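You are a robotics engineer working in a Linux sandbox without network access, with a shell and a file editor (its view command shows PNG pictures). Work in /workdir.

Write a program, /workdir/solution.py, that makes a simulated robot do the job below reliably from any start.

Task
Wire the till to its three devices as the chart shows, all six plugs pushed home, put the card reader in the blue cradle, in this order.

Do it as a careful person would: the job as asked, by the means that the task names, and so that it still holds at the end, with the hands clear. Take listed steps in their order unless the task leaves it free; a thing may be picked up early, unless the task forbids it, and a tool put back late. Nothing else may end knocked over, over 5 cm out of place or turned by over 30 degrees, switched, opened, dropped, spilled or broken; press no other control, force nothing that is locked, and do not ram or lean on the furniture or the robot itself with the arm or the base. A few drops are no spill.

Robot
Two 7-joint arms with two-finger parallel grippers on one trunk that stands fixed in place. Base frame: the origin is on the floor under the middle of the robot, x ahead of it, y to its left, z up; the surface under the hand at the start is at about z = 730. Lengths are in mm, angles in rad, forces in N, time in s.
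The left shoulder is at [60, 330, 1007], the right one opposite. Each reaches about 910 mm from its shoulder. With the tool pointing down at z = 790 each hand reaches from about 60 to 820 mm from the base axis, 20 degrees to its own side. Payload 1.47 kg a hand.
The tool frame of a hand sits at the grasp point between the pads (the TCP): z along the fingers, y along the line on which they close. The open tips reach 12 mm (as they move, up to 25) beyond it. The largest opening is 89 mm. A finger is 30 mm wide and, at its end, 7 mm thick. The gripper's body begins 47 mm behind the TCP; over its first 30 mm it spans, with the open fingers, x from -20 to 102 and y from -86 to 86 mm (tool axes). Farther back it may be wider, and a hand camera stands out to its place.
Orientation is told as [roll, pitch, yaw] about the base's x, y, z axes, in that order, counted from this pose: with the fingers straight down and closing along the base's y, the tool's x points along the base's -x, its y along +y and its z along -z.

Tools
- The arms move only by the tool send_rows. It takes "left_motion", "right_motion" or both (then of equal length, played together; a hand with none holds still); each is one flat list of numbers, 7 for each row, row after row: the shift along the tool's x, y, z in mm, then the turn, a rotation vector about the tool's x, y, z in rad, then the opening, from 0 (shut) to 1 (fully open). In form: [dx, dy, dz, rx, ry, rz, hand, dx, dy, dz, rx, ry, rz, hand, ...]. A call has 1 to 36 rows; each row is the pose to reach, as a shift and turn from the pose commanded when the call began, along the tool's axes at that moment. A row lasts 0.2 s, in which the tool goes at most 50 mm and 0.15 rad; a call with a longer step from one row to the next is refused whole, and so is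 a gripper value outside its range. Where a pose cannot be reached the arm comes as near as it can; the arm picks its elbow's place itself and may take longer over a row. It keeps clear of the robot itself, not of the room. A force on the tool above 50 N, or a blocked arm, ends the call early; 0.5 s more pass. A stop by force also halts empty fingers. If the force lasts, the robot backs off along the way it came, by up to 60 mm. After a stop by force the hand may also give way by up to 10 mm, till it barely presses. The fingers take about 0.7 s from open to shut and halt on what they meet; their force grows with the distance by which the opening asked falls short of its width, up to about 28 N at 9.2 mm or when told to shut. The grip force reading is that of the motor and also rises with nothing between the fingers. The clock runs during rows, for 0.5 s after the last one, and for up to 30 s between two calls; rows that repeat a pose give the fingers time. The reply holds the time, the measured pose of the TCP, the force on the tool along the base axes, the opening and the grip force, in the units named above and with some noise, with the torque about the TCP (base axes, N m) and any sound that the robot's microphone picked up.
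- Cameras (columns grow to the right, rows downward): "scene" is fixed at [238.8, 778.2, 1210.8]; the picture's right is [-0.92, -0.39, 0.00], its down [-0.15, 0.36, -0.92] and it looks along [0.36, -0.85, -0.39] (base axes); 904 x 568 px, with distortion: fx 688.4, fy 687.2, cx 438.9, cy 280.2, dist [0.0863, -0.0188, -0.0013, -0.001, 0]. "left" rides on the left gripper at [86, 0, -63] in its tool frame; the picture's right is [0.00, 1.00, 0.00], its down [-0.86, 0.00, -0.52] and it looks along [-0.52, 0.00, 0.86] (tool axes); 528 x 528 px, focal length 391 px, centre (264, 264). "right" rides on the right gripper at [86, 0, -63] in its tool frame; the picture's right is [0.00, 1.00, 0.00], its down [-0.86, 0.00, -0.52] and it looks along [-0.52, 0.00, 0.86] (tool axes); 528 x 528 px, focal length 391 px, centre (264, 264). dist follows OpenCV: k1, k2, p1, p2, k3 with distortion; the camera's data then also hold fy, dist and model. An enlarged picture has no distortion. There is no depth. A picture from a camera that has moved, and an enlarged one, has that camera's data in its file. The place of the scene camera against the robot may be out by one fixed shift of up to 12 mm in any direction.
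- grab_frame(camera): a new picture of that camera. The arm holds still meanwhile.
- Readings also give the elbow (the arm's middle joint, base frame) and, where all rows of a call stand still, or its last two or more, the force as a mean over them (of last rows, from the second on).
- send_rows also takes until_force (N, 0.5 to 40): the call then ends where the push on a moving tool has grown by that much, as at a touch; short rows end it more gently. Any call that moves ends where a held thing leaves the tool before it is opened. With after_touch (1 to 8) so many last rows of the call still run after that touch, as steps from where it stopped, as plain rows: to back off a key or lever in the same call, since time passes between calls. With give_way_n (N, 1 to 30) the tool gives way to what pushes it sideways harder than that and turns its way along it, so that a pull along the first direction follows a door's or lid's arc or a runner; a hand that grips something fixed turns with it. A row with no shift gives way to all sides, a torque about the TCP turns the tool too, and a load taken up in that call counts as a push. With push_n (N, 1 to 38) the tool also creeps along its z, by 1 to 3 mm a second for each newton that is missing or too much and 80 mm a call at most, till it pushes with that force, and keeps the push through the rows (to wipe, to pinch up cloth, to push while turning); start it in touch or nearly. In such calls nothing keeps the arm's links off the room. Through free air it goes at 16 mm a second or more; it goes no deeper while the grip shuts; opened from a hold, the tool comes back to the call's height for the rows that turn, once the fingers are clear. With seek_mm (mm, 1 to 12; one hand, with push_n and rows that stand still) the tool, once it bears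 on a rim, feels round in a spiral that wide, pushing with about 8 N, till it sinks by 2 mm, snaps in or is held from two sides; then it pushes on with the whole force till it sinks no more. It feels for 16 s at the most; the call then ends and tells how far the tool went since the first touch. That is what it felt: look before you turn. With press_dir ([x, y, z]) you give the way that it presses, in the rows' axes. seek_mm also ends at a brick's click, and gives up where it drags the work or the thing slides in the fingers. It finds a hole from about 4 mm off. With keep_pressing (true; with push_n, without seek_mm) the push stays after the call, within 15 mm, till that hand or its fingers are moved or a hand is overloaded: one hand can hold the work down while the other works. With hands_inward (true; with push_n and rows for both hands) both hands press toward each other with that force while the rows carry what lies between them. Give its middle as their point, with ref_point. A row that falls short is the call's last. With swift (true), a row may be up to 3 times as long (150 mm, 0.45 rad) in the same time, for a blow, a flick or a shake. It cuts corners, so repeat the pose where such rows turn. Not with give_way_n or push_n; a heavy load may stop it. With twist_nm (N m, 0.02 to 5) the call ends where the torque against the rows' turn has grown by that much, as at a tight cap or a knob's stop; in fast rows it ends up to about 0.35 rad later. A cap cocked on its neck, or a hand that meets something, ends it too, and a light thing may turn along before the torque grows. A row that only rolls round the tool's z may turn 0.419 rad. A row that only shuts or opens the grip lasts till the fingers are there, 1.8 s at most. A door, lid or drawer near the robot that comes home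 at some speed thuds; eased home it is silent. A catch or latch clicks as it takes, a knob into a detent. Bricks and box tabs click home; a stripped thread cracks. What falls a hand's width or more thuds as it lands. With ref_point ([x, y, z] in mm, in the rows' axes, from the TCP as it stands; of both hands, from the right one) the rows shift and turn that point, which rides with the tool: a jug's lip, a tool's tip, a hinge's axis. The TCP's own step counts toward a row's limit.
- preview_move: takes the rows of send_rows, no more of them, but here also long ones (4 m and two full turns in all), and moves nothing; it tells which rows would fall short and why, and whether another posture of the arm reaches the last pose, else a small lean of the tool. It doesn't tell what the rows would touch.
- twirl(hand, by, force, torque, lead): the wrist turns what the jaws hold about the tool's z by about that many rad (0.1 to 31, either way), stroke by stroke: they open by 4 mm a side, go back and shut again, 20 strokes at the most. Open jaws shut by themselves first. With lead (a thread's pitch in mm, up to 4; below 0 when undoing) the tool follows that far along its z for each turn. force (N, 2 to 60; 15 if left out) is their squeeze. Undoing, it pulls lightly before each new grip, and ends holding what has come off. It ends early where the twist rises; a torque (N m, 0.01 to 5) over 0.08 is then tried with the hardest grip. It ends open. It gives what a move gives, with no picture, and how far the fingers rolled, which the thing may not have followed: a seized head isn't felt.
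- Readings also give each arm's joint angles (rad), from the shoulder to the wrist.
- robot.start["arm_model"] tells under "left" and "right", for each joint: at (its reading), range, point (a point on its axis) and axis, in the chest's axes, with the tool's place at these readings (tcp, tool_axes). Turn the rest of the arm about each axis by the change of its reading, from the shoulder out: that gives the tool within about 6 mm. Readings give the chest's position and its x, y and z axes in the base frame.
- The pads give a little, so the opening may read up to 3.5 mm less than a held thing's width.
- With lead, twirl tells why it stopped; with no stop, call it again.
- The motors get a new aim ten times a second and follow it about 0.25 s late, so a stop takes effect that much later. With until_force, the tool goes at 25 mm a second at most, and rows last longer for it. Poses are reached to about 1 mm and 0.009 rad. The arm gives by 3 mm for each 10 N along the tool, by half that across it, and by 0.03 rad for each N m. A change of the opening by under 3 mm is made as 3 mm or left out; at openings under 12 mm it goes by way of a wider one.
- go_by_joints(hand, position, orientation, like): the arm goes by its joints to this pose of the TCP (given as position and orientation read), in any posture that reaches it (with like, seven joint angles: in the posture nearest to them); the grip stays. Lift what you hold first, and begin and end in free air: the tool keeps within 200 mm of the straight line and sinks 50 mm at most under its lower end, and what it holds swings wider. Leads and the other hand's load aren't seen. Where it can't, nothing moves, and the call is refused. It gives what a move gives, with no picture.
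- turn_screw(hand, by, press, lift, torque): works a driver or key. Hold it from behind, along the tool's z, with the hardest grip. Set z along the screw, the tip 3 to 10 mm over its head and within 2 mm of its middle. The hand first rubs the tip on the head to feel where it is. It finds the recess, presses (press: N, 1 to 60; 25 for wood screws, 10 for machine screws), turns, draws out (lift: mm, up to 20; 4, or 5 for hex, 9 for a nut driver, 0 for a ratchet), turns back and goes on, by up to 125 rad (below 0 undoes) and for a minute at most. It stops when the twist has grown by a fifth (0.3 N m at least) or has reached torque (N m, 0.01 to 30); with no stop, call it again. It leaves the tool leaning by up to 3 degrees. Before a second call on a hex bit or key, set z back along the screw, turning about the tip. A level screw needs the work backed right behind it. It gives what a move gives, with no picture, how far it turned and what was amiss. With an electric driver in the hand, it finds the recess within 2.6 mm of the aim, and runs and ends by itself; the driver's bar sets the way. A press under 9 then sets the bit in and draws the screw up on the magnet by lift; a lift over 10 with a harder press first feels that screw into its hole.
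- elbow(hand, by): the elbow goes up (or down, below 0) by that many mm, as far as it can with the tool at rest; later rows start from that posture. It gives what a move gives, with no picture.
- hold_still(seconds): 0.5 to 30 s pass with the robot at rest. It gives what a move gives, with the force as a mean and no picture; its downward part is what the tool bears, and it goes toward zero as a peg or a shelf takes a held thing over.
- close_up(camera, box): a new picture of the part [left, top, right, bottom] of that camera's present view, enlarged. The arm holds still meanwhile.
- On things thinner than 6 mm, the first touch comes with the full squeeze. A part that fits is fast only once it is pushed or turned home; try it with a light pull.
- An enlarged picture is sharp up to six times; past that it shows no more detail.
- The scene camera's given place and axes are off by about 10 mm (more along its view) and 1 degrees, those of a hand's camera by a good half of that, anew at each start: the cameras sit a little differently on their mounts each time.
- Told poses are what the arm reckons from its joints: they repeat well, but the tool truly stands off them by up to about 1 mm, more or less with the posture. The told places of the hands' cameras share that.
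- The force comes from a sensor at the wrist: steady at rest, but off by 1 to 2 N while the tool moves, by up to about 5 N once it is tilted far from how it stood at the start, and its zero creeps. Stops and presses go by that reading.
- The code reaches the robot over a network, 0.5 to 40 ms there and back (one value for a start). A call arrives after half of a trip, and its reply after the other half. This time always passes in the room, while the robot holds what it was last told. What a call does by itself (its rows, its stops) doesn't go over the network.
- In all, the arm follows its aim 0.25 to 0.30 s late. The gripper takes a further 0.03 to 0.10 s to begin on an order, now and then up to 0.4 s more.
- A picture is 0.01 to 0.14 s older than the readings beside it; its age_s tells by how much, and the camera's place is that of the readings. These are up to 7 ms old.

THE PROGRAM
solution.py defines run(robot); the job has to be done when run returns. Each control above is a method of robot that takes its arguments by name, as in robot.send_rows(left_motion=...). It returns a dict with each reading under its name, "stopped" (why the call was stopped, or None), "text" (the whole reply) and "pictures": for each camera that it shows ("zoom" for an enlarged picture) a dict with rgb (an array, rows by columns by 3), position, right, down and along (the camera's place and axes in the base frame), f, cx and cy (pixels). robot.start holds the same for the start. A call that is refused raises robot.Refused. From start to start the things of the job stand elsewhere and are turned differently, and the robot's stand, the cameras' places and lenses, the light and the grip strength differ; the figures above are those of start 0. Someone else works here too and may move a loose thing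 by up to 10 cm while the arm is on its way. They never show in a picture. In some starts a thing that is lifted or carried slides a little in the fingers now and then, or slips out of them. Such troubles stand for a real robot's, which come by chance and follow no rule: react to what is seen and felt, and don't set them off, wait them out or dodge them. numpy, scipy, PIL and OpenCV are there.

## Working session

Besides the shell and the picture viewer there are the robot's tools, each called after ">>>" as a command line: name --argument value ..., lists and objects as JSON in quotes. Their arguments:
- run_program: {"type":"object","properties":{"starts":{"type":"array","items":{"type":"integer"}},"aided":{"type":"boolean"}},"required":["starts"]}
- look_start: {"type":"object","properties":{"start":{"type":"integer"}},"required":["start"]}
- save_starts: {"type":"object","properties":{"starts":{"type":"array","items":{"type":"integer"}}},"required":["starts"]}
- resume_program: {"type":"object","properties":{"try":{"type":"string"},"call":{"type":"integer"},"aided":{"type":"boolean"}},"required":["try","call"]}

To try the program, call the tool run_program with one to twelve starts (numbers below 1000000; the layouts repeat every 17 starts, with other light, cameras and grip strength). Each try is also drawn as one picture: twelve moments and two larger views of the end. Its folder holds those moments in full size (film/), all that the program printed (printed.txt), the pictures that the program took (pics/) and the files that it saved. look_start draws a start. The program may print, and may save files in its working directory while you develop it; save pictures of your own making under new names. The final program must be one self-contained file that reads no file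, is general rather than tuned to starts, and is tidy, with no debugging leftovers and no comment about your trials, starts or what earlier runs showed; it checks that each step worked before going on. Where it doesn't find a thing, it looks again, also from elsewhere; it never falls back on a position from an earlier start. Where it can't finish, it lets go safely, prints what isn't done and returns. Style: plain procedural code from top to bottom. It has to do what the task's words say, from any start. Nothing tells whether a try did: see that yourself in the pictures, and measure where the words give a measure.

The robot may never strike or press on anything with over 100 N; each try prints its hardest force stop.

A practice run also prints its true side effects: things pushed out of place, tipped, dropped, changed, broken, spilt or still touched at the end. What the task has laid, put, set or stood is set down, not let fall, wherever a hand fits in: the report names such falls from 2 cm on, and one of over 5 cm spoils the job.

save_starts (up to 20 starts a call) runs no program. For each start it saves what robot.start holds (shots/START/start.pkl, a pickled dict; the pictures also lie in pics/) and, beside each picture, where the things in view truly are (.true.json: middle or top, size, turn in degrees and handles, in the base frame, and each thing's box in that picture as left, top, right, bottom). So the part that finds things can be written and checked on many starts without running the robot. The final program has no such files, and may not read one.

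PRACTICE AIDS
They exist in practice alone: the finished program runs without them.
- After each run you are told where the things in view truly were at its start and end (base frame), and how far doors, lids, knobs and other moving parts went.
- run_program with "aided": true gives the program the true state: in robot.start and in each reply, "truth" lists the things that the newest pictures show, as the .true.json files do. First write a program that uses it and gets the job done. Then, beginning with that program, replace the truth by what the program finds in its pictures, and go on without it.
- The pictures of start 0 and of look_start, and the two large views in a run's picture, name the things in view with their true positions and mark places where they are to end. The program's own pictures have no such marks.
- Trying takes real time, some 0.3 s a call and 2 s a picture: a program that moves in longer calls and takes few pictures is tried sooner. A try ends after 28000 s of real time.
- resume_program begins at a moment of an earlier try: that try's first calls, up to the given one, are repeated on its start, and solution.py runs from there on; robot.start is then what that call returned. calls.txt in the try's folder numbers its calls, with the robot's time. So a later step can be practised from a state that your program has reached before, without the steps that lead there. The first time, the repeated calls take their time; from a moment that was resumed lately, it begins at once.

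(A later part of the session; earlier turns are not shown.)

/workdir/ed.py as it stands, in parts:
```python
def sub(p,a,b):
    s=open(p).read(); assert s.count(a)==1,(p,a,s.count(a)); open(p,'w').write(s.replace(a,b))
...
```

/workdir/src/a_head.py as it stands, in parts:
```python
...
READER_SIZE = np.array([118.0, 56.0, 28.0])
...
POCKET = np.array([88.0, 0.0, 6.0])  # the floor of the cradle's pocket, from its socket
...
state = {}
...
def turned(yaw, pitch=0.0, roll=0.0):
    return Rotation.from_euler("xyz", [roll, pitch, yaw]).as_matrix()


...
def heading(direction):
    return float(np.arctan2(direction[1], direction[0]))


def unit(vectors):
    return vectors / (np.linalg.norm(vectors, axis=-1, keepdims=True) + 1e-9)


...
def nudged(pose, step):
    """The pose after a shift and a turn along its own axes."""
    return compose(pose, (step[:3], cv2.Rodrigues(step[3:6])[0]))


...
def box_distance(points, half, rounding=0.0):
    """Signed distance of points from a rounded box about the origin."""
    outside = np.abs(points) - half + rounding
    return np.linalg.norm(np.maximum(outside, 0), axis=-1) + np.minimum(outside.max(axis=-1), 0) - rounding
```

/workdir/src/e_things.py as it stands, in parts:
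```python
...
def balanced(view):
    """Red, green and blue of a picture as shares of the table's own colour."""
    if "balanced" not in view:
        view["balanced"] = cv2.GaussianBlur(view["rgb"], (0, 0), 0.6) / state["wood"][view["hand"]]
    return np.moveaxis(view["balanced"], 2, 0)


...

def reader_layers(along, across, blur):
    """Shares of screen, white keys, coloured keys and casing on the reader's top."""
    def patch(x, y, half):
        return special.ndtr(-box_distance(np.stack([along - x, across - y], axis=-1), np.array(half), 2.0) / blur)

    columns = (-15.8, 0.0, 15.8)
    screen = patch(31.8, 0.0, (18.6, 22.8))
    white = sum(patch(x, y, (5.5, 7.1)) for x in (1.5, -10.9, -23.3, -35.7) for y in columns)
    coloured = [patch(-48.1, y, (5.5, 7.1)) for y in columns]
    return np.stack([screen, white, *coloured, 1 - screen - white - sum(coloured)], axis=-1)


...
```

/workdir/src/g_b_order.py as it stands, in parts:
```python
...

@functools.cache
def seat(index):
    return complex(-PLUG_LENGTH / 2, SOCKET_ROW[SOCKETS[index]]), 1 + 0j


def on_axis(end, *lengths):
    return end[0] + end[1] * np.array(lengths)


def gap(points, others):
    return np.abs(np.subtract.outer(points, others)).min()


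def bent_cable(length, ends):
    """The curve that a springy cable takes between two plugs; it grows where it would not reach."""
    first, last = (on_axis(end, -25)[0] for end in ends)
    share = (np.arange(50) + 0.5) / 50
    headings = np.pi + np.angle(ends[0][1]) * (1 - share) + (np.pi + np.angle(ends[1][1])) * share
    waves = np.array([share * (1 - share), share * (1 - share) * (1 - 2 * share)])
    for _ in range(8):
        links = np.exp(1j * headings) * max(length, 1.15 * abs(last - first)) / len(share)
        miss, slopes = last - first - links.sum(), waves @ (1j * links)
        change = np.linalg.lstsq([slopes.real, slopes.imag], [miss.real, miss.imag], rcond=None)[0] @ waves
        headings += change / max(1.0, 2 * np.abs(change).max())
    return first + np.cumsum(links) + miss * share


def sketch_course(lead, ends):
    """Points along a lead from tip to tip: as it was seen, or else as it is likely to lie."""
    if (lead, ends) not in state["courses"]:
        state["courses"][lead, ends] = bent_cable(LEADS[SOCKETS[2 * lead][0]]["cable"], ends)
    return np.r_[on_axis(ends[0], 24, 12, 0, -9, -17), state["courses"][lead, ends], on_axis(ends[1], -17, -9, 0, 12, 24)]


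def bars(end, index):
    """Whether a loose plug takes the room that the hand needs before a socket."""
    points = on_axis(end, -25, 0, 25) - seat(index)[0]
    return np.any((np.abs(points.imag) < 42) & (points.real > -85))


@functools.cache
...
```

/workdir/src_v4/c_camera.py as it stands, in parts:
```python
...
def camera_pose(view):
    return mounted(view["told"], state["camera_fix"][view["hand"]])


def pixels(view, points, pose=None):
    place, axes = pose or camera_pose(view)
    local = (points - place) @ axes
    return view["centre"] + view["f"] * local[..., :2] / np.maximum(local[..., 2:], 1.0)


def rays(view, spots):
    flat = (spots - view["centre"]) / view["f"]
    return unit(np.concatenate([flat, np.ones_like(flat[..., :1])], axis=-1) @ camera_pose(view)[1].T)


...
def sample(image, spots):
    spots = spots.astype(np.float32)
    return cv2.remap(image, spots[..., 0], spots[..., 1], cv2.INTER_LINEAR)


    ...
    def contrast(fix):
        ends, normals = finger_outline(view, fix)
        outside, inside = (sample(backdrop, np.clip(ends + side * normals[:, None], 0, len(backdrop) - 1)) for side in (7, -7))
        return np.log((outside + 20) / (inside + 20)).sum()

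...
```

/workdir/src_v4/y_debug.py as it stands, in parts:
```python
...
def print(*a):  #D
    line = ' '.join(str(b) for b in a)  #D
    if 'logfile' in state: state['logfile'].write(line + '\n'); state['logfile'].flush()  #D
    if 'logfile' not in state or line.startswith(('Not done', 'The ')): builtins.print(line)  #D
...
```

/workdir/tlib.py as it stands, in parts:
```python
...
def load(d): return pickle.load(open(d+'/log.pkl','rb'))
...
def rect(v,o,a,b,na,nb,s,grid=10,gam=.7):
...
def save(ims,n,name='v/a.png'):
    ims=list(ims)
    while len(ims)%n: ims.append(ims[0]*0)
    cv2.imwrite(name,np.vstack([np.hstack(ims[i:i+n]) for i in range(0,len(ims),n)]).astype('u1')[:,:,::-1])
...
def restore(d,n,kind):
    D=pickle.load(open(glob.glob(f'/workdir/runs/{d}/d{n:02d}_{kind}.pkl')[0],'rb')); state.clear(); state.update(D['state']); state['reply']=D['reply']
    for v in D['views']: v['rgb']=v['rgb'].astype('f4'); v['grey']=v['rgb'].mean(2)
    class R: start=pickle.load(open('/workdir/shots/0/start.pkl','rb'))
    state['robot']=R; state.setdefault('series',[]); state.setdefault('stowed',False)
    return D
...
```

```bash
cd /workdir && python3 -c "
import cv2,numpy as np
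L=[('012_start64',777),('012_start64',781),('012_start66',603),('012_start66',607),('012_start51',603),('012_start56',640)]
import glob
ims=[cv2.imread(glob.glob(f'runs/{d}/pics/{n}_*.png')[0])[::-1,::-1] for d,n in L]
cv2.imwrite('m.jpg',np.vstack([np.hstack(ims[:3]),np.hstack(ims[3:])]))"; awk '/^DO cradle_reader .*call 708/,/^DO cradle_reader .*call 782/' runs/012_start64/log.txt | cut -c1-190 | grep -v "go_b" | awk '!/reader in hand/ || $NF>0.33' | head -90
```

```text
DO cradle_reader   right [-0.   11.5   0.48  1.  ] [ 601. -320.  744.]  call 708
   944 l send [319.7, 520.2, 1060.5] [-0.002, -0.002, 1.032] F[-0.7, 0.6, 0.0] w88.8 j3,7 -0.178,-2.642   
   947 r send [556.4, -292.8, 848.5] [0.002, -0.479, -0.523] F[-0.3, 0.4, -0.9] w88.8 j3,7 0.002,-1.735   
  reaim [ 1.1 -0.7  0. ] 0.001
   950 r send [567.9, -300.7, 825.7] [0.004, -0.48, -0.525] F[-0.3, 0.7, -0.9] w80.0 j3,7 -0.03,-1.667   
   951 r send [579.7, -306.8, 799.1] [0.002, -0.478, -0.523] F[-0.5, 0.7, -0.5] w80.0 j3,7 -0.07,-1.585   
   953 r send [591.1, -314.4, 774.9] [-0.002, -0.487, -0.522] F[-0.1, 0.5, -1.0] w80.0 j3,7 -0.119,-1.494 {'until_force': 4.0}  
   954 r send [593.6, -315.9, 767.9] [0.002, -0.478, -0.524] F[-0.4, 0.3, -1.0] w80.0 j3,7 -0.119,-1.501 {'until_force': 4.0}  
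   956 r send [593.8, -315.7, 768.0] [-0.005, -0.475, -0.518] F[-0.4, 0.8, -0.8] w56.0 j3,7 -0.11,-1.517   
   958 r send [593.3, -316.0, 806.4] [-0.007, -0.475, -0.519] F[-0.2, 0.0, -2.8] w56.0 j3,7 -0.03,-1.684 {'until_force': 5.5}  
   969 r send [618.2, -65.2, 808.0] [0.002, -0.478, 0.003] F[-0.7, 0.6, -2.6] w56.0 j3,7 0.218,-1.899 {'until_force': 5.5}  
  reader in hand [ 1.2 -0.3  0.2] [ 0.001  0.003 -0.002] 0.42
  reader in hand [-6.4 -1.4 -8.6] [-0.008  0.339 -0.044] 0.39
  reader in hand [  6.2   1.1 -12.1] [ 0.004 -0.179 -0.035] 0.36
  reader in hand [  0.4  -3.5 -10.9] [-0.022  0.379  0.005] 0.39
  reader in hand [  0.6  -3.5 -11. ] [-0.024  0.382  0.007] 0.39
  reader in hand [ 9.2 -0.2 -1.1] [-0.004  0.058 -0.052] 0.35
  reader in hand [ 31.8   4.2 -16.9] [-0.051 -0.139  0.01 ] 0.35
  reader in hand [  1.8  -3.9 -11.4] [-0.027  0.391  0.016] 0.39
  reader in hand [ 1.8 -0.2  0. ] [ 0.001  0.005 -0.005] 0.41
  reader in hand [-7.7 -1.  -8.2] [-0.006  0.331 -0.053] 0.4
  reader in hand [  2.2  -5.2 -17.4] [ 0.013  0.006 -0.009] 0.41
  reader in hand [  3.5   1.4 -11.4] [-0.019 -0.163 -0.049] 0.34
  reader in hand [ -0.4  -3.3 -10.6] [-0.02   0.373  0.   ] 0.39
  reader in hand [ -1.   -3.  -10.4] [-0.018  0.37  -0.006] 0.4
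   977 r send [617.4, -65.1, 825.5] [-0.003, -0.472, 0.005] F[-0.5, 0.6, -2.5] w56.0 j3,7 0.258,-1.958 {'until_force': 5.5}  
   984 r send [782.8, -65.6, 825.1] [-0.005, -0.468, 0.005] F[-0.1, 0.3, -2.3] w56.0 j3,7 0.337,-2.36 {'until_force': 5.5}  
  reader in hand [ 2.2 -0.1 -0.3] [0.    0.004 0.001] 0.4
  reader in hand [-8.1 -2.  -8.7] [-0.026  0.349  0.042] 0.39
  reader in hand [-8.  -2.  -8.8] [-0.023  0.352  0.042] 0.38
  reader in hand [-7.6 -2.  -8.9] [-0.023  0.355  0.042] 0.39
  reader in hand [ 53.6  -2.8 -16.9] [-0.001 -0.202 -0.004] 0.38
  reader in hand [-6.7 -2.1 -9.2] [-0.02   0.359  0.041] 0.39
  reader in hand [ 2.1 -0.1 -0.3] [0.    0.004 0.001] 0.4
  reader in hand [ 10.7  -1.6 -12.8] [-0.035  0.379  0.04 ] 0.35
  reader in hand [-9.1 -2.  -8.4] [-0.025  0.345  0.045] 0.39
  reader in hand [  5.8  -7.7 -18.6] [ 0.003  0.054 -0.008] 0.41
  reader in hand [-8.5 -2.  -8.6] [-0.022  0.348  0.045] 0.38
  reader in hand [-8.4 -2.  -8.7] [-0.025  0.35   0.043] 0.39
   992 r send [780.3, -59.3, 841.2] [0.002, -0.409, 0.014] F[0.0, -0.3, -2.5] w56.0 j3,7 0.386,-2.442 {'until_force': 5.5}  
   994 r send [779.8, -58.7, 823.9] [0.0, -0.409, 0.016] F[-0.5, 0.6, -2.5] w56.0 j3,7 0.375,-2.428 {'until_force': 4.0}  
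   996 r send [780.1, -58.8, 814.8] [0.005, -0.414, 0.012] F[-0.4, 0.4, -2.4] w56.0 j3,7 0.368,-2.417 {'until_force': 3.0}  
  lowered [ 0.7 -0.5 -3.7]
   996 r send [780.3, -58.8, 815.0] [0.007, -0.415, 0.012] F[-0.2, 0.3, -0.7] w70.4 j3,7 0.368,-2.417   
   998 r send [771.8, -59.2, 833.4] [0.007, -0.415, 0.012] F[-0.5, 0.5, -0.9] w70.4 j3,7 0.379,-2.407 {'until_force': 8.0}  
   999 r send [751.8, -60.1, 878.8] [0.005, -0.416, 0.012] F[-0.3, 0.3, -1.2] w70.4 j3,7 0.408,-2.4   
   1001 r send [713.8, -59.1, 955.3] [0.007, -0.415, 0.012] F[-0.4, 0.1, -1.0] w88.4 j3,7 0.469,-2.407   
   1004 r send [718.4, -64.6, 926.4] [0.001, -0.227, -0.005] F[-0.5, 0.4, -0.9] w88.4 j3,7 0.093,-2.649   
reader [789.3 -56.7 777.5] 3.14 [ 0.   -0.15] 29.285862233357648 0.79 0.69
  in cradle? [-4.5  9.   3.5] [ 0.002 -0.153  0.988]
RESULT False
   1007 r send [703.0, -65.0, 952.6] [0.002, -0.223, -0.005] F[0.3, 0.2, -1.6] w88.4 j3,7 0.099,-2.642   
   1010 r send [533.8, -180.7, 1047.1] [0.0, 0.0, 0.002] F[0.2, 0.6, -0.6] w88.4 j3,7 0.251,-2.827   
   1013 r send [534.3, 24.1, 1049.4] [-0.003, -0.002, -0.002] F[-0.1, -0.1, -0.7] w88.4 j3,7 0.031,-2.489   
   1017 r send [320.0, -519.0, 1059.8] [-0.005, 0.002, -1.03] F[-0.2, 0.3, -0.9] w88.4 j3,7 -0.175,-2.641   
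   1021 l send [534.5, 409.3, 1048.9] [0.0, 0.0, 0.002] F[-0.8, 0.3, -0.1] w88.8 j3,7 1.847,-2.704   
  seated? ('blue', 'printer') [2.78 0.68 0.13] [-0.001  0.001  0.012] 0.9
  seated? ('blue', 'till') [ 1.78 -0.29 -0.06] [-0.002  0.013 -0.01 ] 0.95
  seated? ('red', 'till') [ 2.37  0.65 -0.11] [0.036 0.021 0.027] 0.9
  seated? ('red', 'cradle') [ 0.4  -0.13 -0.01] [-0.012  0.005 -0.004] 0.95
  seated? ('yellow', 'till') [ 1.88  0.07 -0.16] [0.041 0.01  0.021] 0.95
  seated? ('yellow', 'scanner') [ 1.83  0.14 -0.09] [-0.013  0.004 -0.005] 0.95
reader [755.8  74.3 739.6] 1.58 [0.01 0.21] 0.0 0.58 0.43
reader [793.8 -58.3 773.5] 3.14 [-0.01 -0.14] 0.0 0.66 0.61
  covering {'r<y': 10.2}
SCENE 3 []
  saved d22_scene real 1316
DO cradle_reader   right [-0.   40.18  0.48  1.  ] [794. -58. 773.]  call 753
   1029 l send [319.9, 520.3, 1060.4] [0.0, 0.002, 1.035] F[-1.1, 0.7, -0.1] w88.8 j3,7 -0.18,-2.642   
   1032 r send [742.5, -59.1, 876.5] [-0.002, -0.48, 0.003] F[-0.8, 0.4, -0.9] w88.4 j3,7 -0.002,-2.48   
  reaim [-3.9  1.7  0. ] 0.001
   1034 r send [749.5, -56.1, 854.7] [0.003, -0.482, -0.011] F[0.0, 0.3, -0.9] w79.6 j3,7 -0.01,-2.456   
   1035 r send [764.8, -56.9, 828.0] [0.003, -0.482, -0.011] F[-0.4, 0.4, -0.6] w79.6 j3,7 -0.007,-2.463   
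   1037 r send [776.1, -56.0, 803.2] [0.002, -0.478, -0.001] F[-0.6, 0.3, -0.8] w79.6 j3,7 0.002,-2.478 {'until_force': 4.0}  
   1038 r send [779.3, -56.8, 797.9] [0.002, -0.48, -0.002] F[-0.5, 0.4, -0.8] w79.6 j3,7 0.002,-2.482 {'until_force': 4.0}  
   1040 r send [779.7, -56.8, 797.3] [0.002, -0.48, -0.009] F[-0.8, -0.2, -0.8] w58.8 j3,7 -0.002,-2.473   
   1041 r send [779.7, -56.8, 797.3] [0.002, -0.48, -0.011] F[-0.3, 0.4, -1.0] w80.0 j3,7 -0.002,-2.471   
   1043 r send [770.4, -56.5, 814.7] [0.002, -0.48, -0.009] F[-0.6, 0.5, -1.0] w80.0 j3,7 0.0,-2.463 {'until_force': 8.0}  
   1044 r send [747.3, -56.6, 859.4] [0.002, -0.48, -0.011] F[-0.5, 0.6, -0.8] w80.0 j3,7 -0.021,-2.466   
RESULT False
   1045 r send [699.5, -56.4, 955.7] [0.0, -0.48, -0.006] F[-0.4, 0.3, -0.8] w88.8 j3,7 0.014,-2.463   
   1047 r send [534.1, -180.3, 1049.5] [0.002, 0.002, -0.002] F[0.0, 0.1, -1.1] w88.8 j3,7 0.269,-2.822   
   1051 r send [535.1, 23.8, 1048.6] [0.005, 0.002, 0.005] F[0.2, 0.2, -1.1] w88.8 j3,7 0.024,-2.505   
   1054 r send [321.2, -518.7, 1060.3] [-0.008, -0.002, -1.029] F[-0.2, 0.1, -0.9] w88.8 j3,7 -0.175,-2.637   
   1058 l send [533.5, 409.3, 1048.5] [0.002, 0.009, 0.0] F[-0.7, 0.4, 0.0] w88.8 j3,7 1.84,-2.707   
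  seated? ('blue', 'printer') [2.37 0.86 0.12] [ 0.007 -0.004  0.013] 0.9
  seated? ('blue', 'till') [ 1.2  -0.06 -0.13] [-0.     0.014 -0.004] 0.95
  seated? ('red', 'till') [ 2.25  0.25 -0.14] [0.033 0.019 0.025] 0.95
  seated? ('red', 'cradle') [ 0.33 -0.44 -0.  ] [-0.015  0.006 -0.003] 0.95
  seated? ('yellow', 'till') [ 1.84 -0.28 -0.2 ] [0.04  0.011 0.028] 0.95
```

View /workdir/m.jpg

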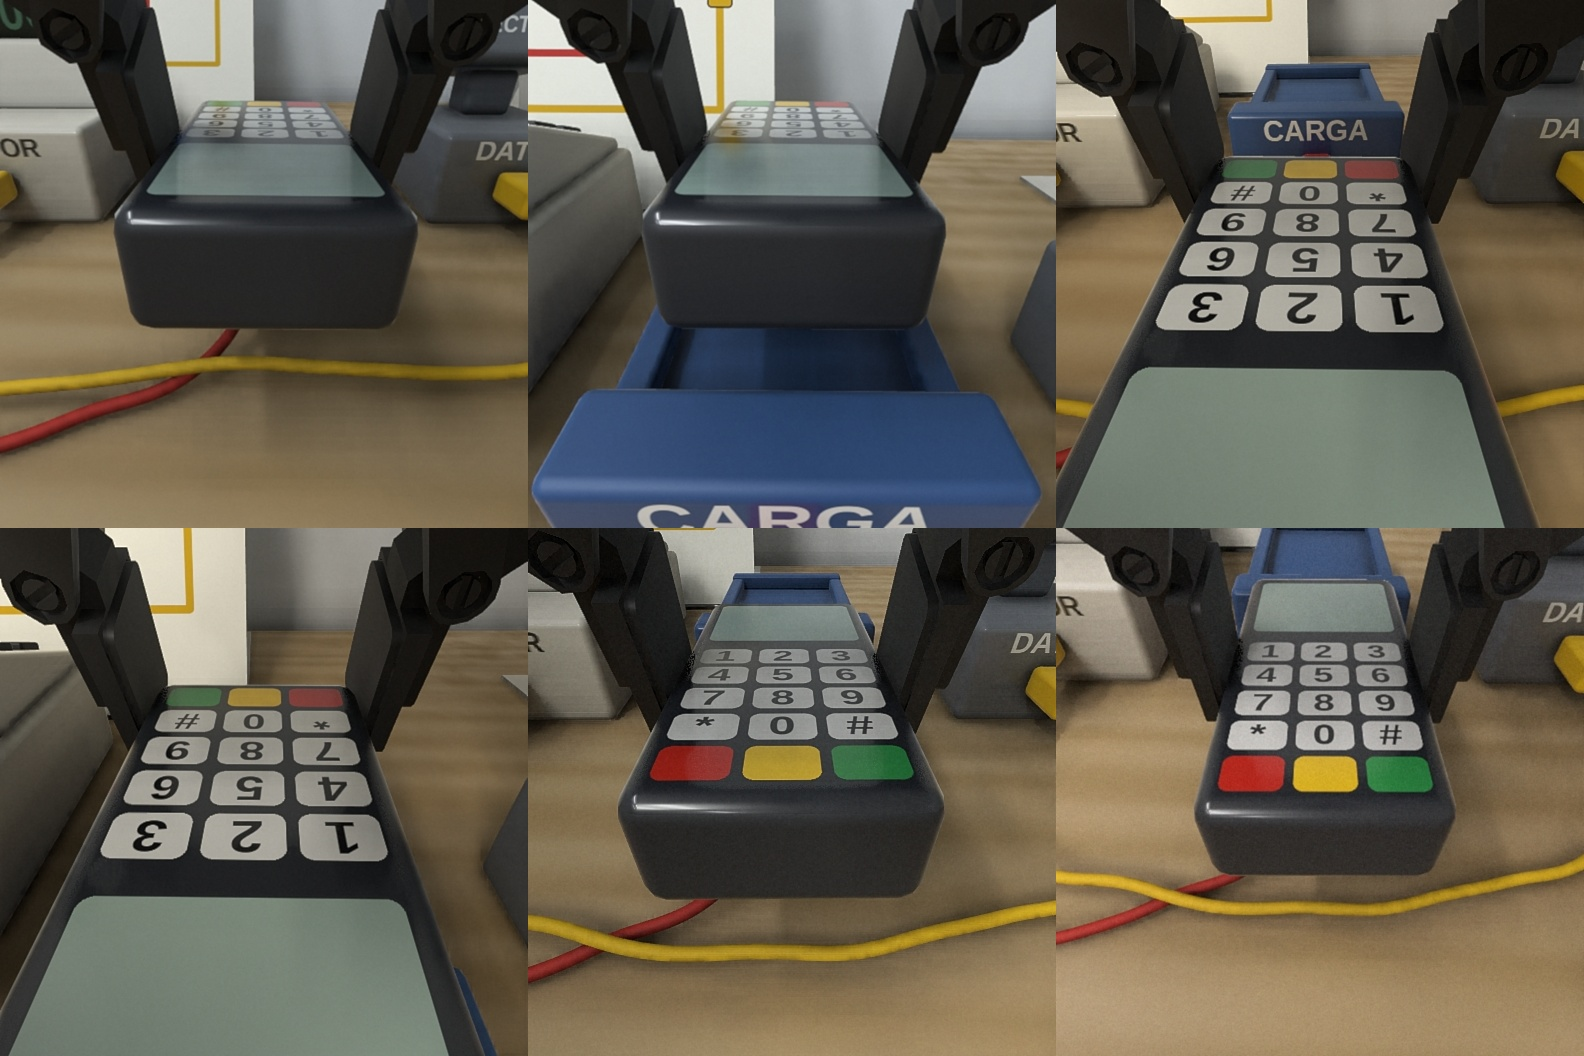

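```bash
cd /workdir && ls shots | tr '\n' ' '; python3 - <<'E'
import json,glob,numpy as np
for s in (0,3,6,14):
    T={}
    for f in glob.glob(f'shots/{s}/pics/*.true.json'):
        J=json.load(open(f)); J=J['things'] if isinstance(J,dict) and 'things' in J else J
        for t in J: T[t['name'],tuple(np.round(t.get('centre',t.get('top',[0]))))]=t
    print(s)
    for k,t in T.items():
        if 'plug' not in k[0] and 'lead' not in k[0]: print('  ',{a:b for a,b in t.items() if a not in('box',)})
E
```

```text
0 1 10 11 12 13 14 15 16 2 3 4 5 6 7 8 9 0
   {'name': 'card reader', 'centre': [613.0, -397.0, 744.0], 'size': [56.0, 118.0, 28.0], 'yaw': -63.0, 'tilt': 0, 'foot_top_z': [730.0, 758.0]}
   {'name': 'blue cradle', 'top': [743.0, -165.0, 760.0], 'size': [66.0, 132.0], 'yaw': -90.0}
3
   {'name': 'card reader', 'centre': [654.0, -432.0, 744.0], 'size': [56.0, 118.0, 28.0], 'yaw': 90.0, 'tilt': 0, 'foot_top_z': [730.0, 758.0]}
   {'name': 'blue cradle', 'top': [793.0, -215.0, 760.0], 'size': [66.0, 132.0], 'yaw': -90.0}
   {'name': 'party balloon pack', 'centre': [597.0, -590.0, 787.0], 'size': [52.0, 20.0, 107.0], 'yaw': -88.0, 'tilt': 0, 'foot_top_z': [734.0, 841.0]}
   {'name': 'party whistle pack', 'centre': [663.0, -590.0, 787.0], 'size': [52.0, 20.0, 107.0], 'yaw': -88.0, 'tilt': 0, 'foot_top_z': [734.0, 841.0]}
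6
   {'name': 'card reader', 'centre': [594.0, -213.0, 744.0], 'size': [56.0, 118.0, 28.0], 'yaw': 76.0, 'tilt': 0, 'foot_top_z': [730.0, 758.0]}
   {'name': 'blue cradle', 'top': [743.0, 35.0, 760.0], 'size': [66.0, 132.0], 'yaw': -90.0}
   {'name': 'party balloon pack', 'centre': [547.0, -340.0, 787.0], 'size': [52.0, 20.0, 107.0], 'yaw': -88.0, 'tilt': 0, 'foot_top_z': [734.0, 841.0]}
   {'name': 'party whistle pack', 'centre': [613.0, -340.0, 787.0], 'size': [52.0, 20.0, 107.0], 'yaw': -88.0, 'tilt': 0, 'foot_top_z': [734.0, 841.0]}
   {'name': 'birthday candle pack', 'centre': [613.0, -420.0, 787.0], 'size': [52.0, 20.0, 107.0], 'yaw': -87.0, 'tilt': 0, 'foot_top_z': [734.0, 841.0]}
14
   {'name': 'card reader', 'centre': [510.0, -302.0, 744.0], 'size': [56.0, 118.0, 28.0], 'yaw': -12.0, 'tilt': 0, 'foot_top_z': [730.0, 758.0]}
   {'name': 'blue cradle', 'top': [793.0, -115.0, 760.0], 'size': [66.0, 132.0], 'yaw': -90.0}
```

```bash
cd /workdir && cat > t24.py <<'E'
from tlib import *
ims=[]
for d in ('012_start54','012_start65','012_start64'):
    n=max(int(f.split('/')[-1][1:3]) for f in glob.glob(f'runs/{d}/d*_scene.pkl'))
    best=None
    for f in sorted(glob.glob(f'runs/{d}/d*_scene.pkl')):
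        D=restore(d,int(f.split('/')[-1][1:3]),'scene'); v=min(D['views'],key=lambda v:v['told'][0][1])
        if best is None or v['told'][0][1]-state['origin'][1]<best[0]-5: best=(v['told'][0][1]-state['origin'][1],v,state['origin'].copy())
    print(d,best[0],best[2])
    for h in (0,40): ims.append(rect(best[1],best[2]+[-50,-540,h],-Y,-X,200,250,.8,50))
save(ims[::2]+ims[1::2],3,'m.jpg')
E
python3 t24.py
```

```text
012_start54 -329.5173127969811 [705.20671918   0.8173128  729.99159387]
012_start65 -329.3451127978211 [705.01934453 100.4451128  728.5178901 ]
012_start64 -329.22195800552413 [706.30347607 149.22195801 729.25323835]
```

View /workdir/m.jpg

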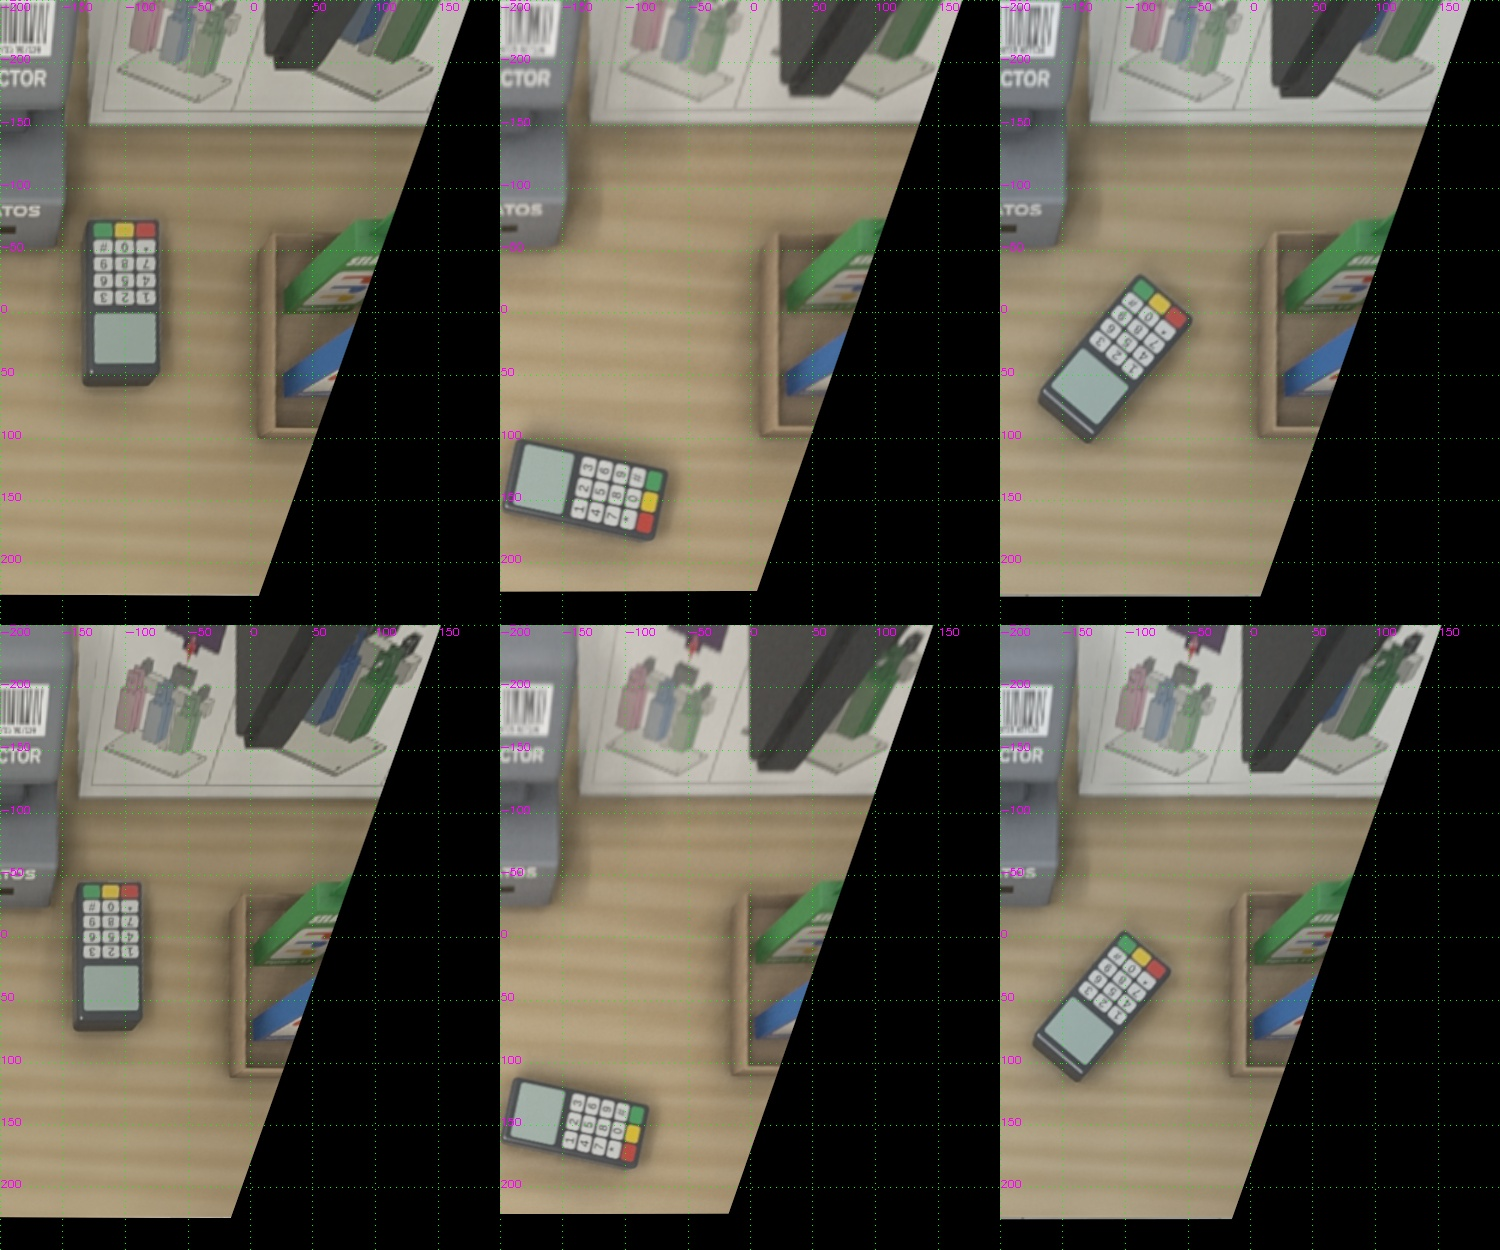

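```bash
cd /workdir && cp -r src src_v5 && cat ed.py && python3 - <<'E'
from ed import *
p='src/e_things.py'
s=open(p).read()
i=s.index('def reader_layers(')
s=s[:i]+'''@functools.cache
def reader_zones(step, blur):
    """The screen, the white keys and the coloured keys: points on the reader's top, the mix of
    red, green and blue that shows each zone best, and the pattern that it should show."""
    top = patch((READER_SIZE[2] / 2 * Z, np.eye(3)), (-55, 55), (-25, 25), step)

    def field(x, y, half=(5.5, 7.1)):
        return special.ndtr(-box_distance(top[:, :2] - [x, y], np.array(half), 2.0) / blur)

    keys = sum(field(x, y) - 0.4 * field(x, y, (3.5, 2.5)) for x in (1.5, -10.9, -23.3, -35.7) for y in (-15.8, 0.0, 15.8))
    coloured = field(-48.1, 15.8) + 0.25 * field(-48.1, 0.0) - 0.6 * field(-48.1, -15.8)
    zones = [(9, 56, (0.3, 0.4, 0.3), field(31.8, 0.0, (18.6, 22.8))), (-42, 9, (0.3, 0.4, 0.3), keys), (-56, -38, (1, -1, 0), coloured)]
    inside = [(low < top[:, 0]) & (top[:, 0] <= high) for low, high, _, _ in zones]
    return [(top[part], np.array(mix), pattern[part]) for part, (_, _, mix, pattern) in zip(inside, zones)]


def reader_misfits(view, poses, step, blur):
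    """For each zone, how what is seen at each of the poses differs from the pattern, both scaled to unit contrast."""
    places, axes = (np.array(part) for part in zip(*poses))
    misfits = []
    for points, mix, pattern in reader_zones(step, blur):
        spots = pixels(view, places[:, None] + points @ axes.transpose(0, 2, 1))
        seen = ndimage.map_coordinates(view["rgb"] @ mix, spots.transpose(2, 0, 1)[::-1], order=1, mode="nearest", output=float)
        glare = np.linalg.qr(np.c_[points[:, :2], np.ones(len(points))])[0]
        seen, pattern = (values - values @ glare @ glare.T for values in (seen, pattern))
        misfits.append(seen / np.sqrt(np.sum(seen ** 2 + 9, axis=1, keepdims=True)) - unit(pattern))
    return misfits


def reader_match(view, poses, step, blur):
    """How well the worst of the zones matches at each pose: 1 at best, and 0.5 or less by chance."""
    return 1 - np.max([np.sum(misfit ** 2, axis=1) for misfit in reader_misfits(view, poses, step, blur)], axis=0) / 2


def fit_reader(view, guesses, spread):
    """The reader's pose, refined from the best of some guesses that may be out by `spread`; or None."""
    best, best_match = None, 0.6
    rough = sum(np.sum(misfit ** 2, axis=1) for misfit in reader_misfits(view, guesses, 3.0, 2.5))
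    for guess in (guesses[number] for number in np.argsort(rough)[:3] if rough[number] < 2.7):
        step = np.zeros(6)
        for blur in (2.5, 0.8):
            def misfit(trial):
                return np.r_[np.concatenate(reader_misfits(view, [nudged(guess, trial * spread)], 1.0, blur), axis=1)[0], 0.03 * trial]

            step = least_squares(misfit, step, xtol=1e-3, ftol=1e-4, max_nfev=20).x
        pose = nudged(guess, step * spread)
        match = reader_match(view, [pose], 1.0, 0.8)[0]
        print('  reader', pose[0].round(1), round(heading(pose[1][:, 0]), 2), pose[1][:2, 2].round(2), round(rough.min(), 2), round(match, 2))  #D
        if match > best_match:
            best, best_match = pose, match
    return best


def find_reader(view):
    """The reader lying face up on the counter or on something there, traced from its green key; or None."""
    red, green, blue = balanced(view)
    _, _, sizes, middles = cv2.connectedComponentsWithStats((green > 1.2 * np.maximum(red, blue) + 0.03).astype(np.uint8))
    camera, guesses = camera_pose(view)[0], []
    for area, ray in zip(sizes[1:, cv2.CC_STAT_AREA], rays(view, middles[1:])):
        for height in READER_SIZE[2] + np.arange(0.0, 70.0, 10.0):
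            distance = (state["table"] + height - camera[2]) / ray[2]
            if distance > 0 and 30 < area * (distance / view["f"]) ** 2 / -ray[2] < 400:
                turns = [turned(yaw, pitch) for yaw in np.radians(np.arange(0, 360, 5)) for pitch in (0.0, -0.25, 0.25)]
                guesses += [(camera + distance * ray - axes @ [-48.1, -15.8, READER_SIZE[2] / 2], axes) for axes in turns]
    return fit_reader(view, guesses, np.array([4, 4, 5, 0.1, 0.1, 0.1])) if guesses else None
'''
open(p,'w').write(s)
E
cat > t25.py <<'E'
from tlib import *
import tlib
lines=[]
tlib.print=lambda *a: lines.append(' '.join(map(str,a)))
for d in sys.argv[1:]:
    fs=sorted(glob.glob(f'runs/{d}/d*_scene.pkl'))
    for f in [fs[0],fs[1]]+fs[-3:]:
        D=restore(d,int(f.split('/')[-1][1:3]),'scene')
        for i,v in enumerate(D['views']):
            lines.clear(); t=time.time(); p=find_reader(v)
            if lines or time.time()-t>1: sys.stdout.write(f"{d} {f.split('/')[-1][:3]} v{i} y{v['told'][0][1]-state['origin'][1]:.0f} {time.time()-t:.1f}s {'FOUND' if p else 'none'} {lines[0] if lines else ''} {[l.split()[-1] for l in lines]}\n")
E
python3 t25.py 012_start54 012_start65 012_start66 012_start64
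```

```text
def sub(p,a,b):
    s=open(p).read(); assert s.count(a)==1,(p,a,s.count(a)); open(p,'w').write(s.replace(a,b))
def between(p,a,b,new):
    s=open(p).read(); i=s.index(a); j=s.index(b,i) if b else len(s); open(p,'w').write(s[:i]+new+s[j:])
012_start54 d01 v0 y-330 1.3s FOUND   reader [ 654.1 -431.3  742.1] -3.13 [-0.01 -0.  ] 1.02 0.95 ['0.95', '0.95', '0.95']
012_start54 d03 v2 y-330 1.1s FOUND   reader [ 654.2 -431.2  742. ] -3.13 [-0.01 -0.01] 1.03 0.95 ['0.95', '0.95', '0.95']
012_start54 d20 v0 y-329 1.0s FOUND   reader [ 716.5 -495.2  741.7] -3.13 [-0.01 -0.  ] 1.0 0.95 ['0.95', '0.95', '0.94']
012_start54 d21 v2 y-329 1.1s FOUND   reader [ 715.7 -494.9  742.6] -3.13 [-0.   -0.01] 0.96 0.94 ['0.94', '0.94', '0.94']
012_start54 d22 v0 y-329 1.1s FOUND   reader [ 715.7 -494.9  742.6] -3.13 [-0.   -0.01] 0.95 0.95 ['0.95', '0.95', '0.95']
012_start65 d01 v0 y-329 1.2s FOUND   reader [ 509.9 -302.3  742.4] 1.36 [0.01 0.01] 1.34 0.96 ['0.96', '0.96', '0.96']
012_start65 d03 v2 y-331 1.1s FOUND   reader [ 509.7 -302.5  742.1] 1.36 [0.01 0.01] 1.35 0.96 ['0.96', '0.96', '0.96']
012_start66 d01 v0 y-331 1.3s FOUND   reader [ 577.  -294.7  742.1] -0.37 [-0.01  0.01] 1.22 0.93 ['0.93', '0.93', '0.93']
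012_start66 d02 v0 y-330 1.4s FOUND   reader [ 570.9 -386.1  743.3] 0.0 [-0.01 -0.01] 1.26 0.92 ['0.92', '0.92', '0.92']
012_start66 d26 v0 y-330 1.4s FOUND   reader [ 598.5 -385.8  742.4] -3.14 [-0.01 -0.01] 1.11 0.93 ['0.93', '0.93', '0.93']
012_start66 d28 v0 y-331 1.3s FOUND   reader [ 598.2 -385.8  743. ] -3.14 [-0.01 -0.01] 1.15 0.93 ['0.93', '0.93', '0.93']
012_start66 d29 v1 y-126 1.0s FOUND   reader [ 792.2 -116.5  771.9] 0.01 [-0.01 -0.  ] 1.09 0.93 ['0.93', '0.93', '0.93']
012_start64 d01 v0 y-329 0.9s FOUND   reader [ 611.7 -277.2  742. ] 2.44 [-0.01  0.  ] 0.93 0.96 ['0.96', '0.96', '0.96']
012_start64 d02 v0 y-331 1.0s FOUND   reader [ 602.2 -320.7  742.1] 2.62 [-0.01  0.  ] 0.92 0.96 ['0.96', '0.96', '0.96']
```

```bash
cd /workdir && cat > t26.py <<'E'
from tlib import *
import tlib
ims=[]
for d,n in (('012_start64',22),('012_start64',40),('012_start66',17)):
    D=restore(d,n,'scene'); 
    for v in D['views']:
        if abs(v['told'][0][1]-state['origin'][1]+200)<150:
            red,green,blue=balanced(v); m=(green > 1.2 * np.maximum(red, blue) + 0.03)
            im=v['rgb'].copy(); im[m]=(255,0,255); ims.append(im[::-1,::-1]); print(d,n,find_reader(v) is not None)
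save(ims,3,'m.jpg')
E
python3 t26.py
```

```text
012_start64 22 False
012_start64 22 False
012_start64 40 False
012_start64 40 False
012_start66 17 False
012_start66 17 False
```

View /workdir/m.jpg

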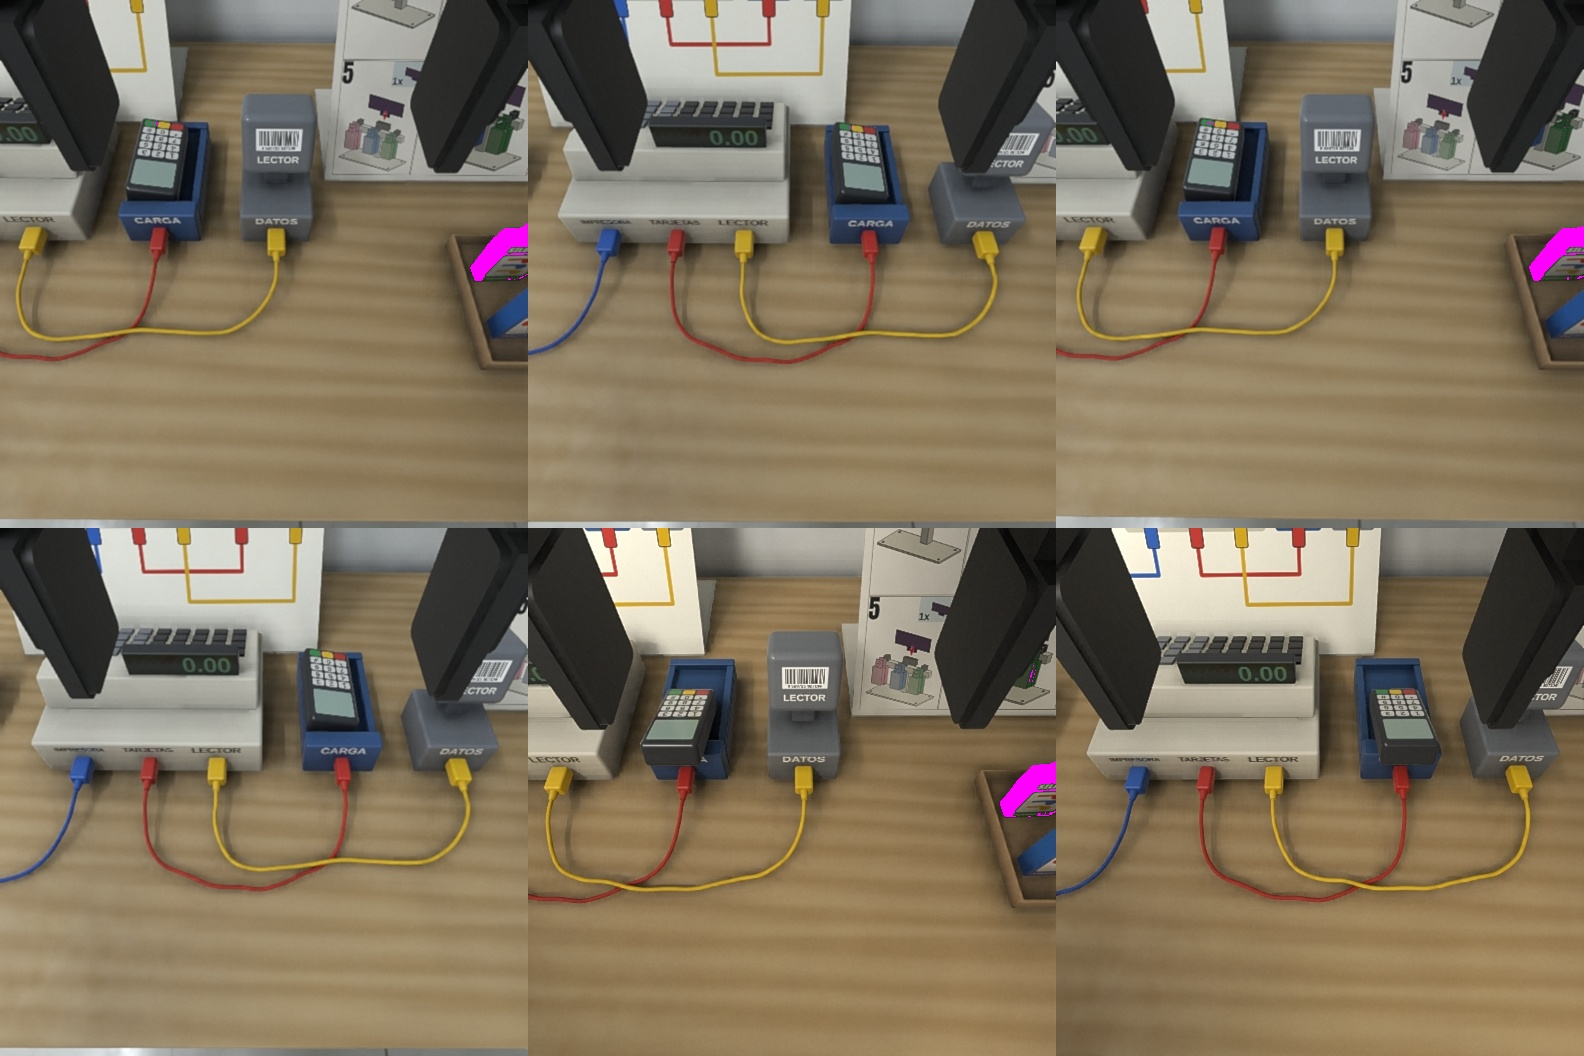

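```bash
cd /workdir && cat > t27.py <<'E'
from tlib import *
import tlib,re
tlib.print=lambda *a: None
for d in sorted(glob.glob('runs/01[12]_start*')):
    d=d[5:]; fs=sorted(glob.glob(f'runs/{d}/d*_scene.pkl')); row=d
    for f in (fs[0],fs[-1]):
        D=restore(d,int(f.split('/')[-1][1:3]),'scene'); v=min(D['views'],key=lambda v:v['told'][0][1])
        if f==fs[0]: p=find_reader(v)
        else:
            c=state['sockets']['red','cradle']+POCKET+14*Z; p=fit_reader(v,[(c+[dx,dy,0],turned(a)) for dx in(-4,0,4) for dy in (-3,0,3,9) for a in (0,np.pi)],np.array([4,4,5,.1,.1,.1]))
        if p is None: row+=' none'; continue
        balanced(v); row+=' | %.2f '%reader_match(v,[p],1.,.8)[0]+' '.join(str(sample(v['balanced'],pixels(v,(p[0]+p[1]@q)[None,None]))[0,0].round(2)) for q in ([-48,-15.8,14],[32,0,14]))
    sys.stdout.write(row+'\n')
E
python3 t27.py
```

```text
011_start34 | 0.94 [0.35 0.94 0.73] [0.83 1.12 1.45] | 0.95 [0.42 1.07 0.85] [0.94 1.24 1.59]
011_start35 none | 0.94 [0.4  0.98 0.79] [0.86 1.12 1.45]
011_start38 | 0.91 [0.41 1.02 0.8 ] [0.88 1.12 1.47] | 0.91 [0.5  1.21 0.97] [1.12 1.43 1.87]
011_start40 | 0.96 [0.39 1.   0.79] [0.89 1.16 1.51] | 0.95 [0.44 1.   0.82] [0.88 1.14 1.49]
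011_start42 | 0.94 [0.38 0.98 0.77] [0.88 1.14 1.49] | 0.93 [0.46 1.07 0.87] [0.95 1.22 1.6 ]
011_start44 none none
011_start45 | 0.90 [0.35 0.97 0.72] [0.89 1.16 1.49] | 0.91 [0.44 1.01 0.81] [0.89 1.15 1.49]
011_start46 | 0.90 [0.36 0.96 0.74] [0.85 1.11 1.46] | 0.91 [0.39 0.95 0.78] [0.87 1.1  1.45]
011_start47 | 0.96 [0.35 0.92 0.71] [0.87 1.14 1.47] none
011_start48 | 0.94 [0.32 0.94 0.69] [0.87 1.18 1.52] none
011_start49 | 0.93 [0.35 0.98 0.72] [0.89 1.18 1.51] | 0.94 [0.45 1.04 0.84] [0.91 1.2  1.54]
011_start50 | 0.92 [0.37 0.99 0.76] [0.89 1.17 1.53] | 0.93 [0.44 1.08 0.88] [0.94 1.23 1.6 ]
012_start51 | 0.91 [0.39 1.01 0.79] [0.87 1.15 1.48] | 0.91 [0.33 0.84 0.67] [0.74 0.96 1.24]
012_start52 | 0.91 [0.37 0.94 0.75] [0.83 1.09 1.42] | 0.92 [0.38 0.96 0.77] [0.85 1.1  1.42]
012_start54 | 0.95 [0.37 0.94 0.73] [0.83 1.09 1.41] none
012_start55 | 0.91 [0.4  1.03 0.8 ] [0.9  1.18 1.54] | 0.91 [0.42 1.06 0.84] [0.97 1.26 1.64]
012_start56 | 0.95 [0.35 1.   0.75] [0.87 1.15 1.49] | 0.94 [0.47 1.15 0.93] [1.02 1.31 1.72]
012_start59 | 0.95 [0.38 0.96 0.76] [0.85 1.11 1.45] | 0.93 [0.43 1.02 0.82] [0.91 1.17 1.53]
012_start61 none | 0.86 [0.4 1.  0.8] [0.86 1.13 1.44]
012_start62 | 0.87 [0.32 0.96 0.69] [0.89 1.18 1.53] | 0.88 [0.48 1.13 0.91] [0.99 1.31 1.7 ]
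012_start63 | 0.93 [0.36 0.98 0.76] [0.87 1.16 1.51] | 0.94 [0.45 1.08 0.89] [0.96 1.25 1.65]
012_start64 | 0.96 [0.37 0.97 0.75] [0.86 1.14 1.46] | 0.94 [0.45 1.06 0.86] [0.95 1.25 1.61]
012_start65 | 0.96 [0.33 0.94 0.69] [0.87 1.14 1.48] none
012_start66 | 0.93 [0.35 1.   0.74] [0.9  1.19 1.56] | 0.94 [0.49 1.21 1.  ] [1.1  1.45 1.9 ]
```

```bash
cd /workdir && python3 - <<'E'
from ed import *
sub('src/e_things.py','(green > 1.2 * np.maximum(red, blue) + 0.03).astype','((green > 1.6 * red) & (green > blue)).astype')
E
cat > t25.py <<'E'
from tlib import *
import tlib
lines=[]
tlib.print=lambda *a: lines.append(' '.join(map(str,a)))
for d in sorted(glob.glob('runs/01[12]_start*'))[int(sys.argv[1])::2]:
    d=d[5:]; fs=sorted(glob.glob(f'runs/{d}/d*_scene.pkl')); row=d; worst=0
    for f in fs[:2]+fs[5:-3:5]+fs[-3:]:
        D=restore(d,int(f.split('/')[-1][1:3]),'scene'); got=[]
        for i,v in enumerate(D['views']):
            lines.clear(); t=time.time(); p=find_reader(v); worst=max(worst,time.time()-t)
            m=max([float(l.split()[-1]) for l in lines]+[0])
            if m: got.append('%d'%(m*100)+('' if p is None or abs(p[0][2]-743)<3 else '^%d'%(p[0][2]-743)))
        row+=' '+f.split('/')[-1][1:3]+':'+'/'.join(got)
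    sys.stdout.write(row+' t%.1f\n'%worst)
E
(python3 t25.py 0 > o0.txt & python3 t25.py 1 > o1.txt; wait; cat o0.txt o1.txt | sort)
```

```text
011_start34 01:94 02:94 08:94 16:94 18:94 20:94 21:95^28/95^29 t3.0
011_start35 01:94 02:95 09:95 15:95 16:95 17:94^28/95^27 t3.2
011_start38 01:91 02:90/55 06:90 16:90 18:90 19:90^3/89 20:91^27/91^27 t3.9
011_start40 01:96 02:96 09:96 13:96 15:96 16:94^30/95^28 t2.6
011_start42 01:94 02:94 08:94 14:94 16:94 17:93^27/94^27 t3.9
011_start44 01:91 02:91 08:91 17:91 22:91 27:91 32:91 37:91 42:91 47:91 49:91 50:91 51:91 t3.4
011_start45 01:90 02:90 06:90 13:91 21:90 26:90 27:91 29:91 30:91^27/91^27 t3.8
011_start46 01:90 02:91 08:91 14:91 16:91 17:91^25/91^28 t3.9
011_start47 01:96 02:96 09:96 17:94^13/93^17/93^17/92^17/91^18 18:94^16/94^15/93^18/93^17/91^17 19:94^16/94^14/93^18/93^15/92^17 t4.8
011_start48 01:94 02:94 08:94 17:94 20:95^13/94^16/95^15/94^16/93^16 21:92^15/94^13/94^16/94^16/93^15 22:92^16/95^14/94^16/94^16/94^15 t3.8
011_start49 01:93 02:92 07:92 16:92 18:92 19:94^27/93^29 t2.7
011_start50 01:92 02:93 08:93 15:93 18:93 20:93 21:93^27/93^28 t3.3
012_start51 01:91 02:91 08:91 14:91 16:91 17:91^27/91^28 t3.7
012_start52 01:91 02:91 08:91 14:91 16:91 17:92^26/92^29 t3.9
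012_start54 01:95 03:95 07:95 15:95 20:95 21:94 22:95 t2.8
012_start55 01:91 02:91 07:91 15:91 20:91 28:91 36:91 43:91 45:91 46:91^26/91^29 t4.2
012_start56 01:95 02:95 08:95 15:95 17:95 18:94^28/95^28 t3.4
012_start59 01:95 02:94 08:94 16:94 19:95 20:95 21:93^29/94^29 t3.7
012_start61 01:87 02:86 07:87 15:87 17:87 18:86^29/86^28 t4.2
012_start62 01:87 02:88 09:87 15:88 17:87 18:88^26/89^27 t3.9
012_start63 01:93 03:93 08:93 16:93 17:94/76 18:94^27/93^28 t3.6
012_start64 01:96 02:96 07:96 15:96 22:95^34/94^33 27:92^34/95^35 32:94^35/94^34 37:92^35/95^34 42:95^35/94^34 47:92^35/95^35 49:92^34/95^35 50:95^35/94^34 51:92^34/94^35 t1.4
012_start65 01:96 03:96 09:96 17:96 20: 21: 22: t2.9
012_start66 01:93 02:92 08:92 17:91^44/93^45 22:93 26:93 28:93 29:94^28/93^28 t1.2
```

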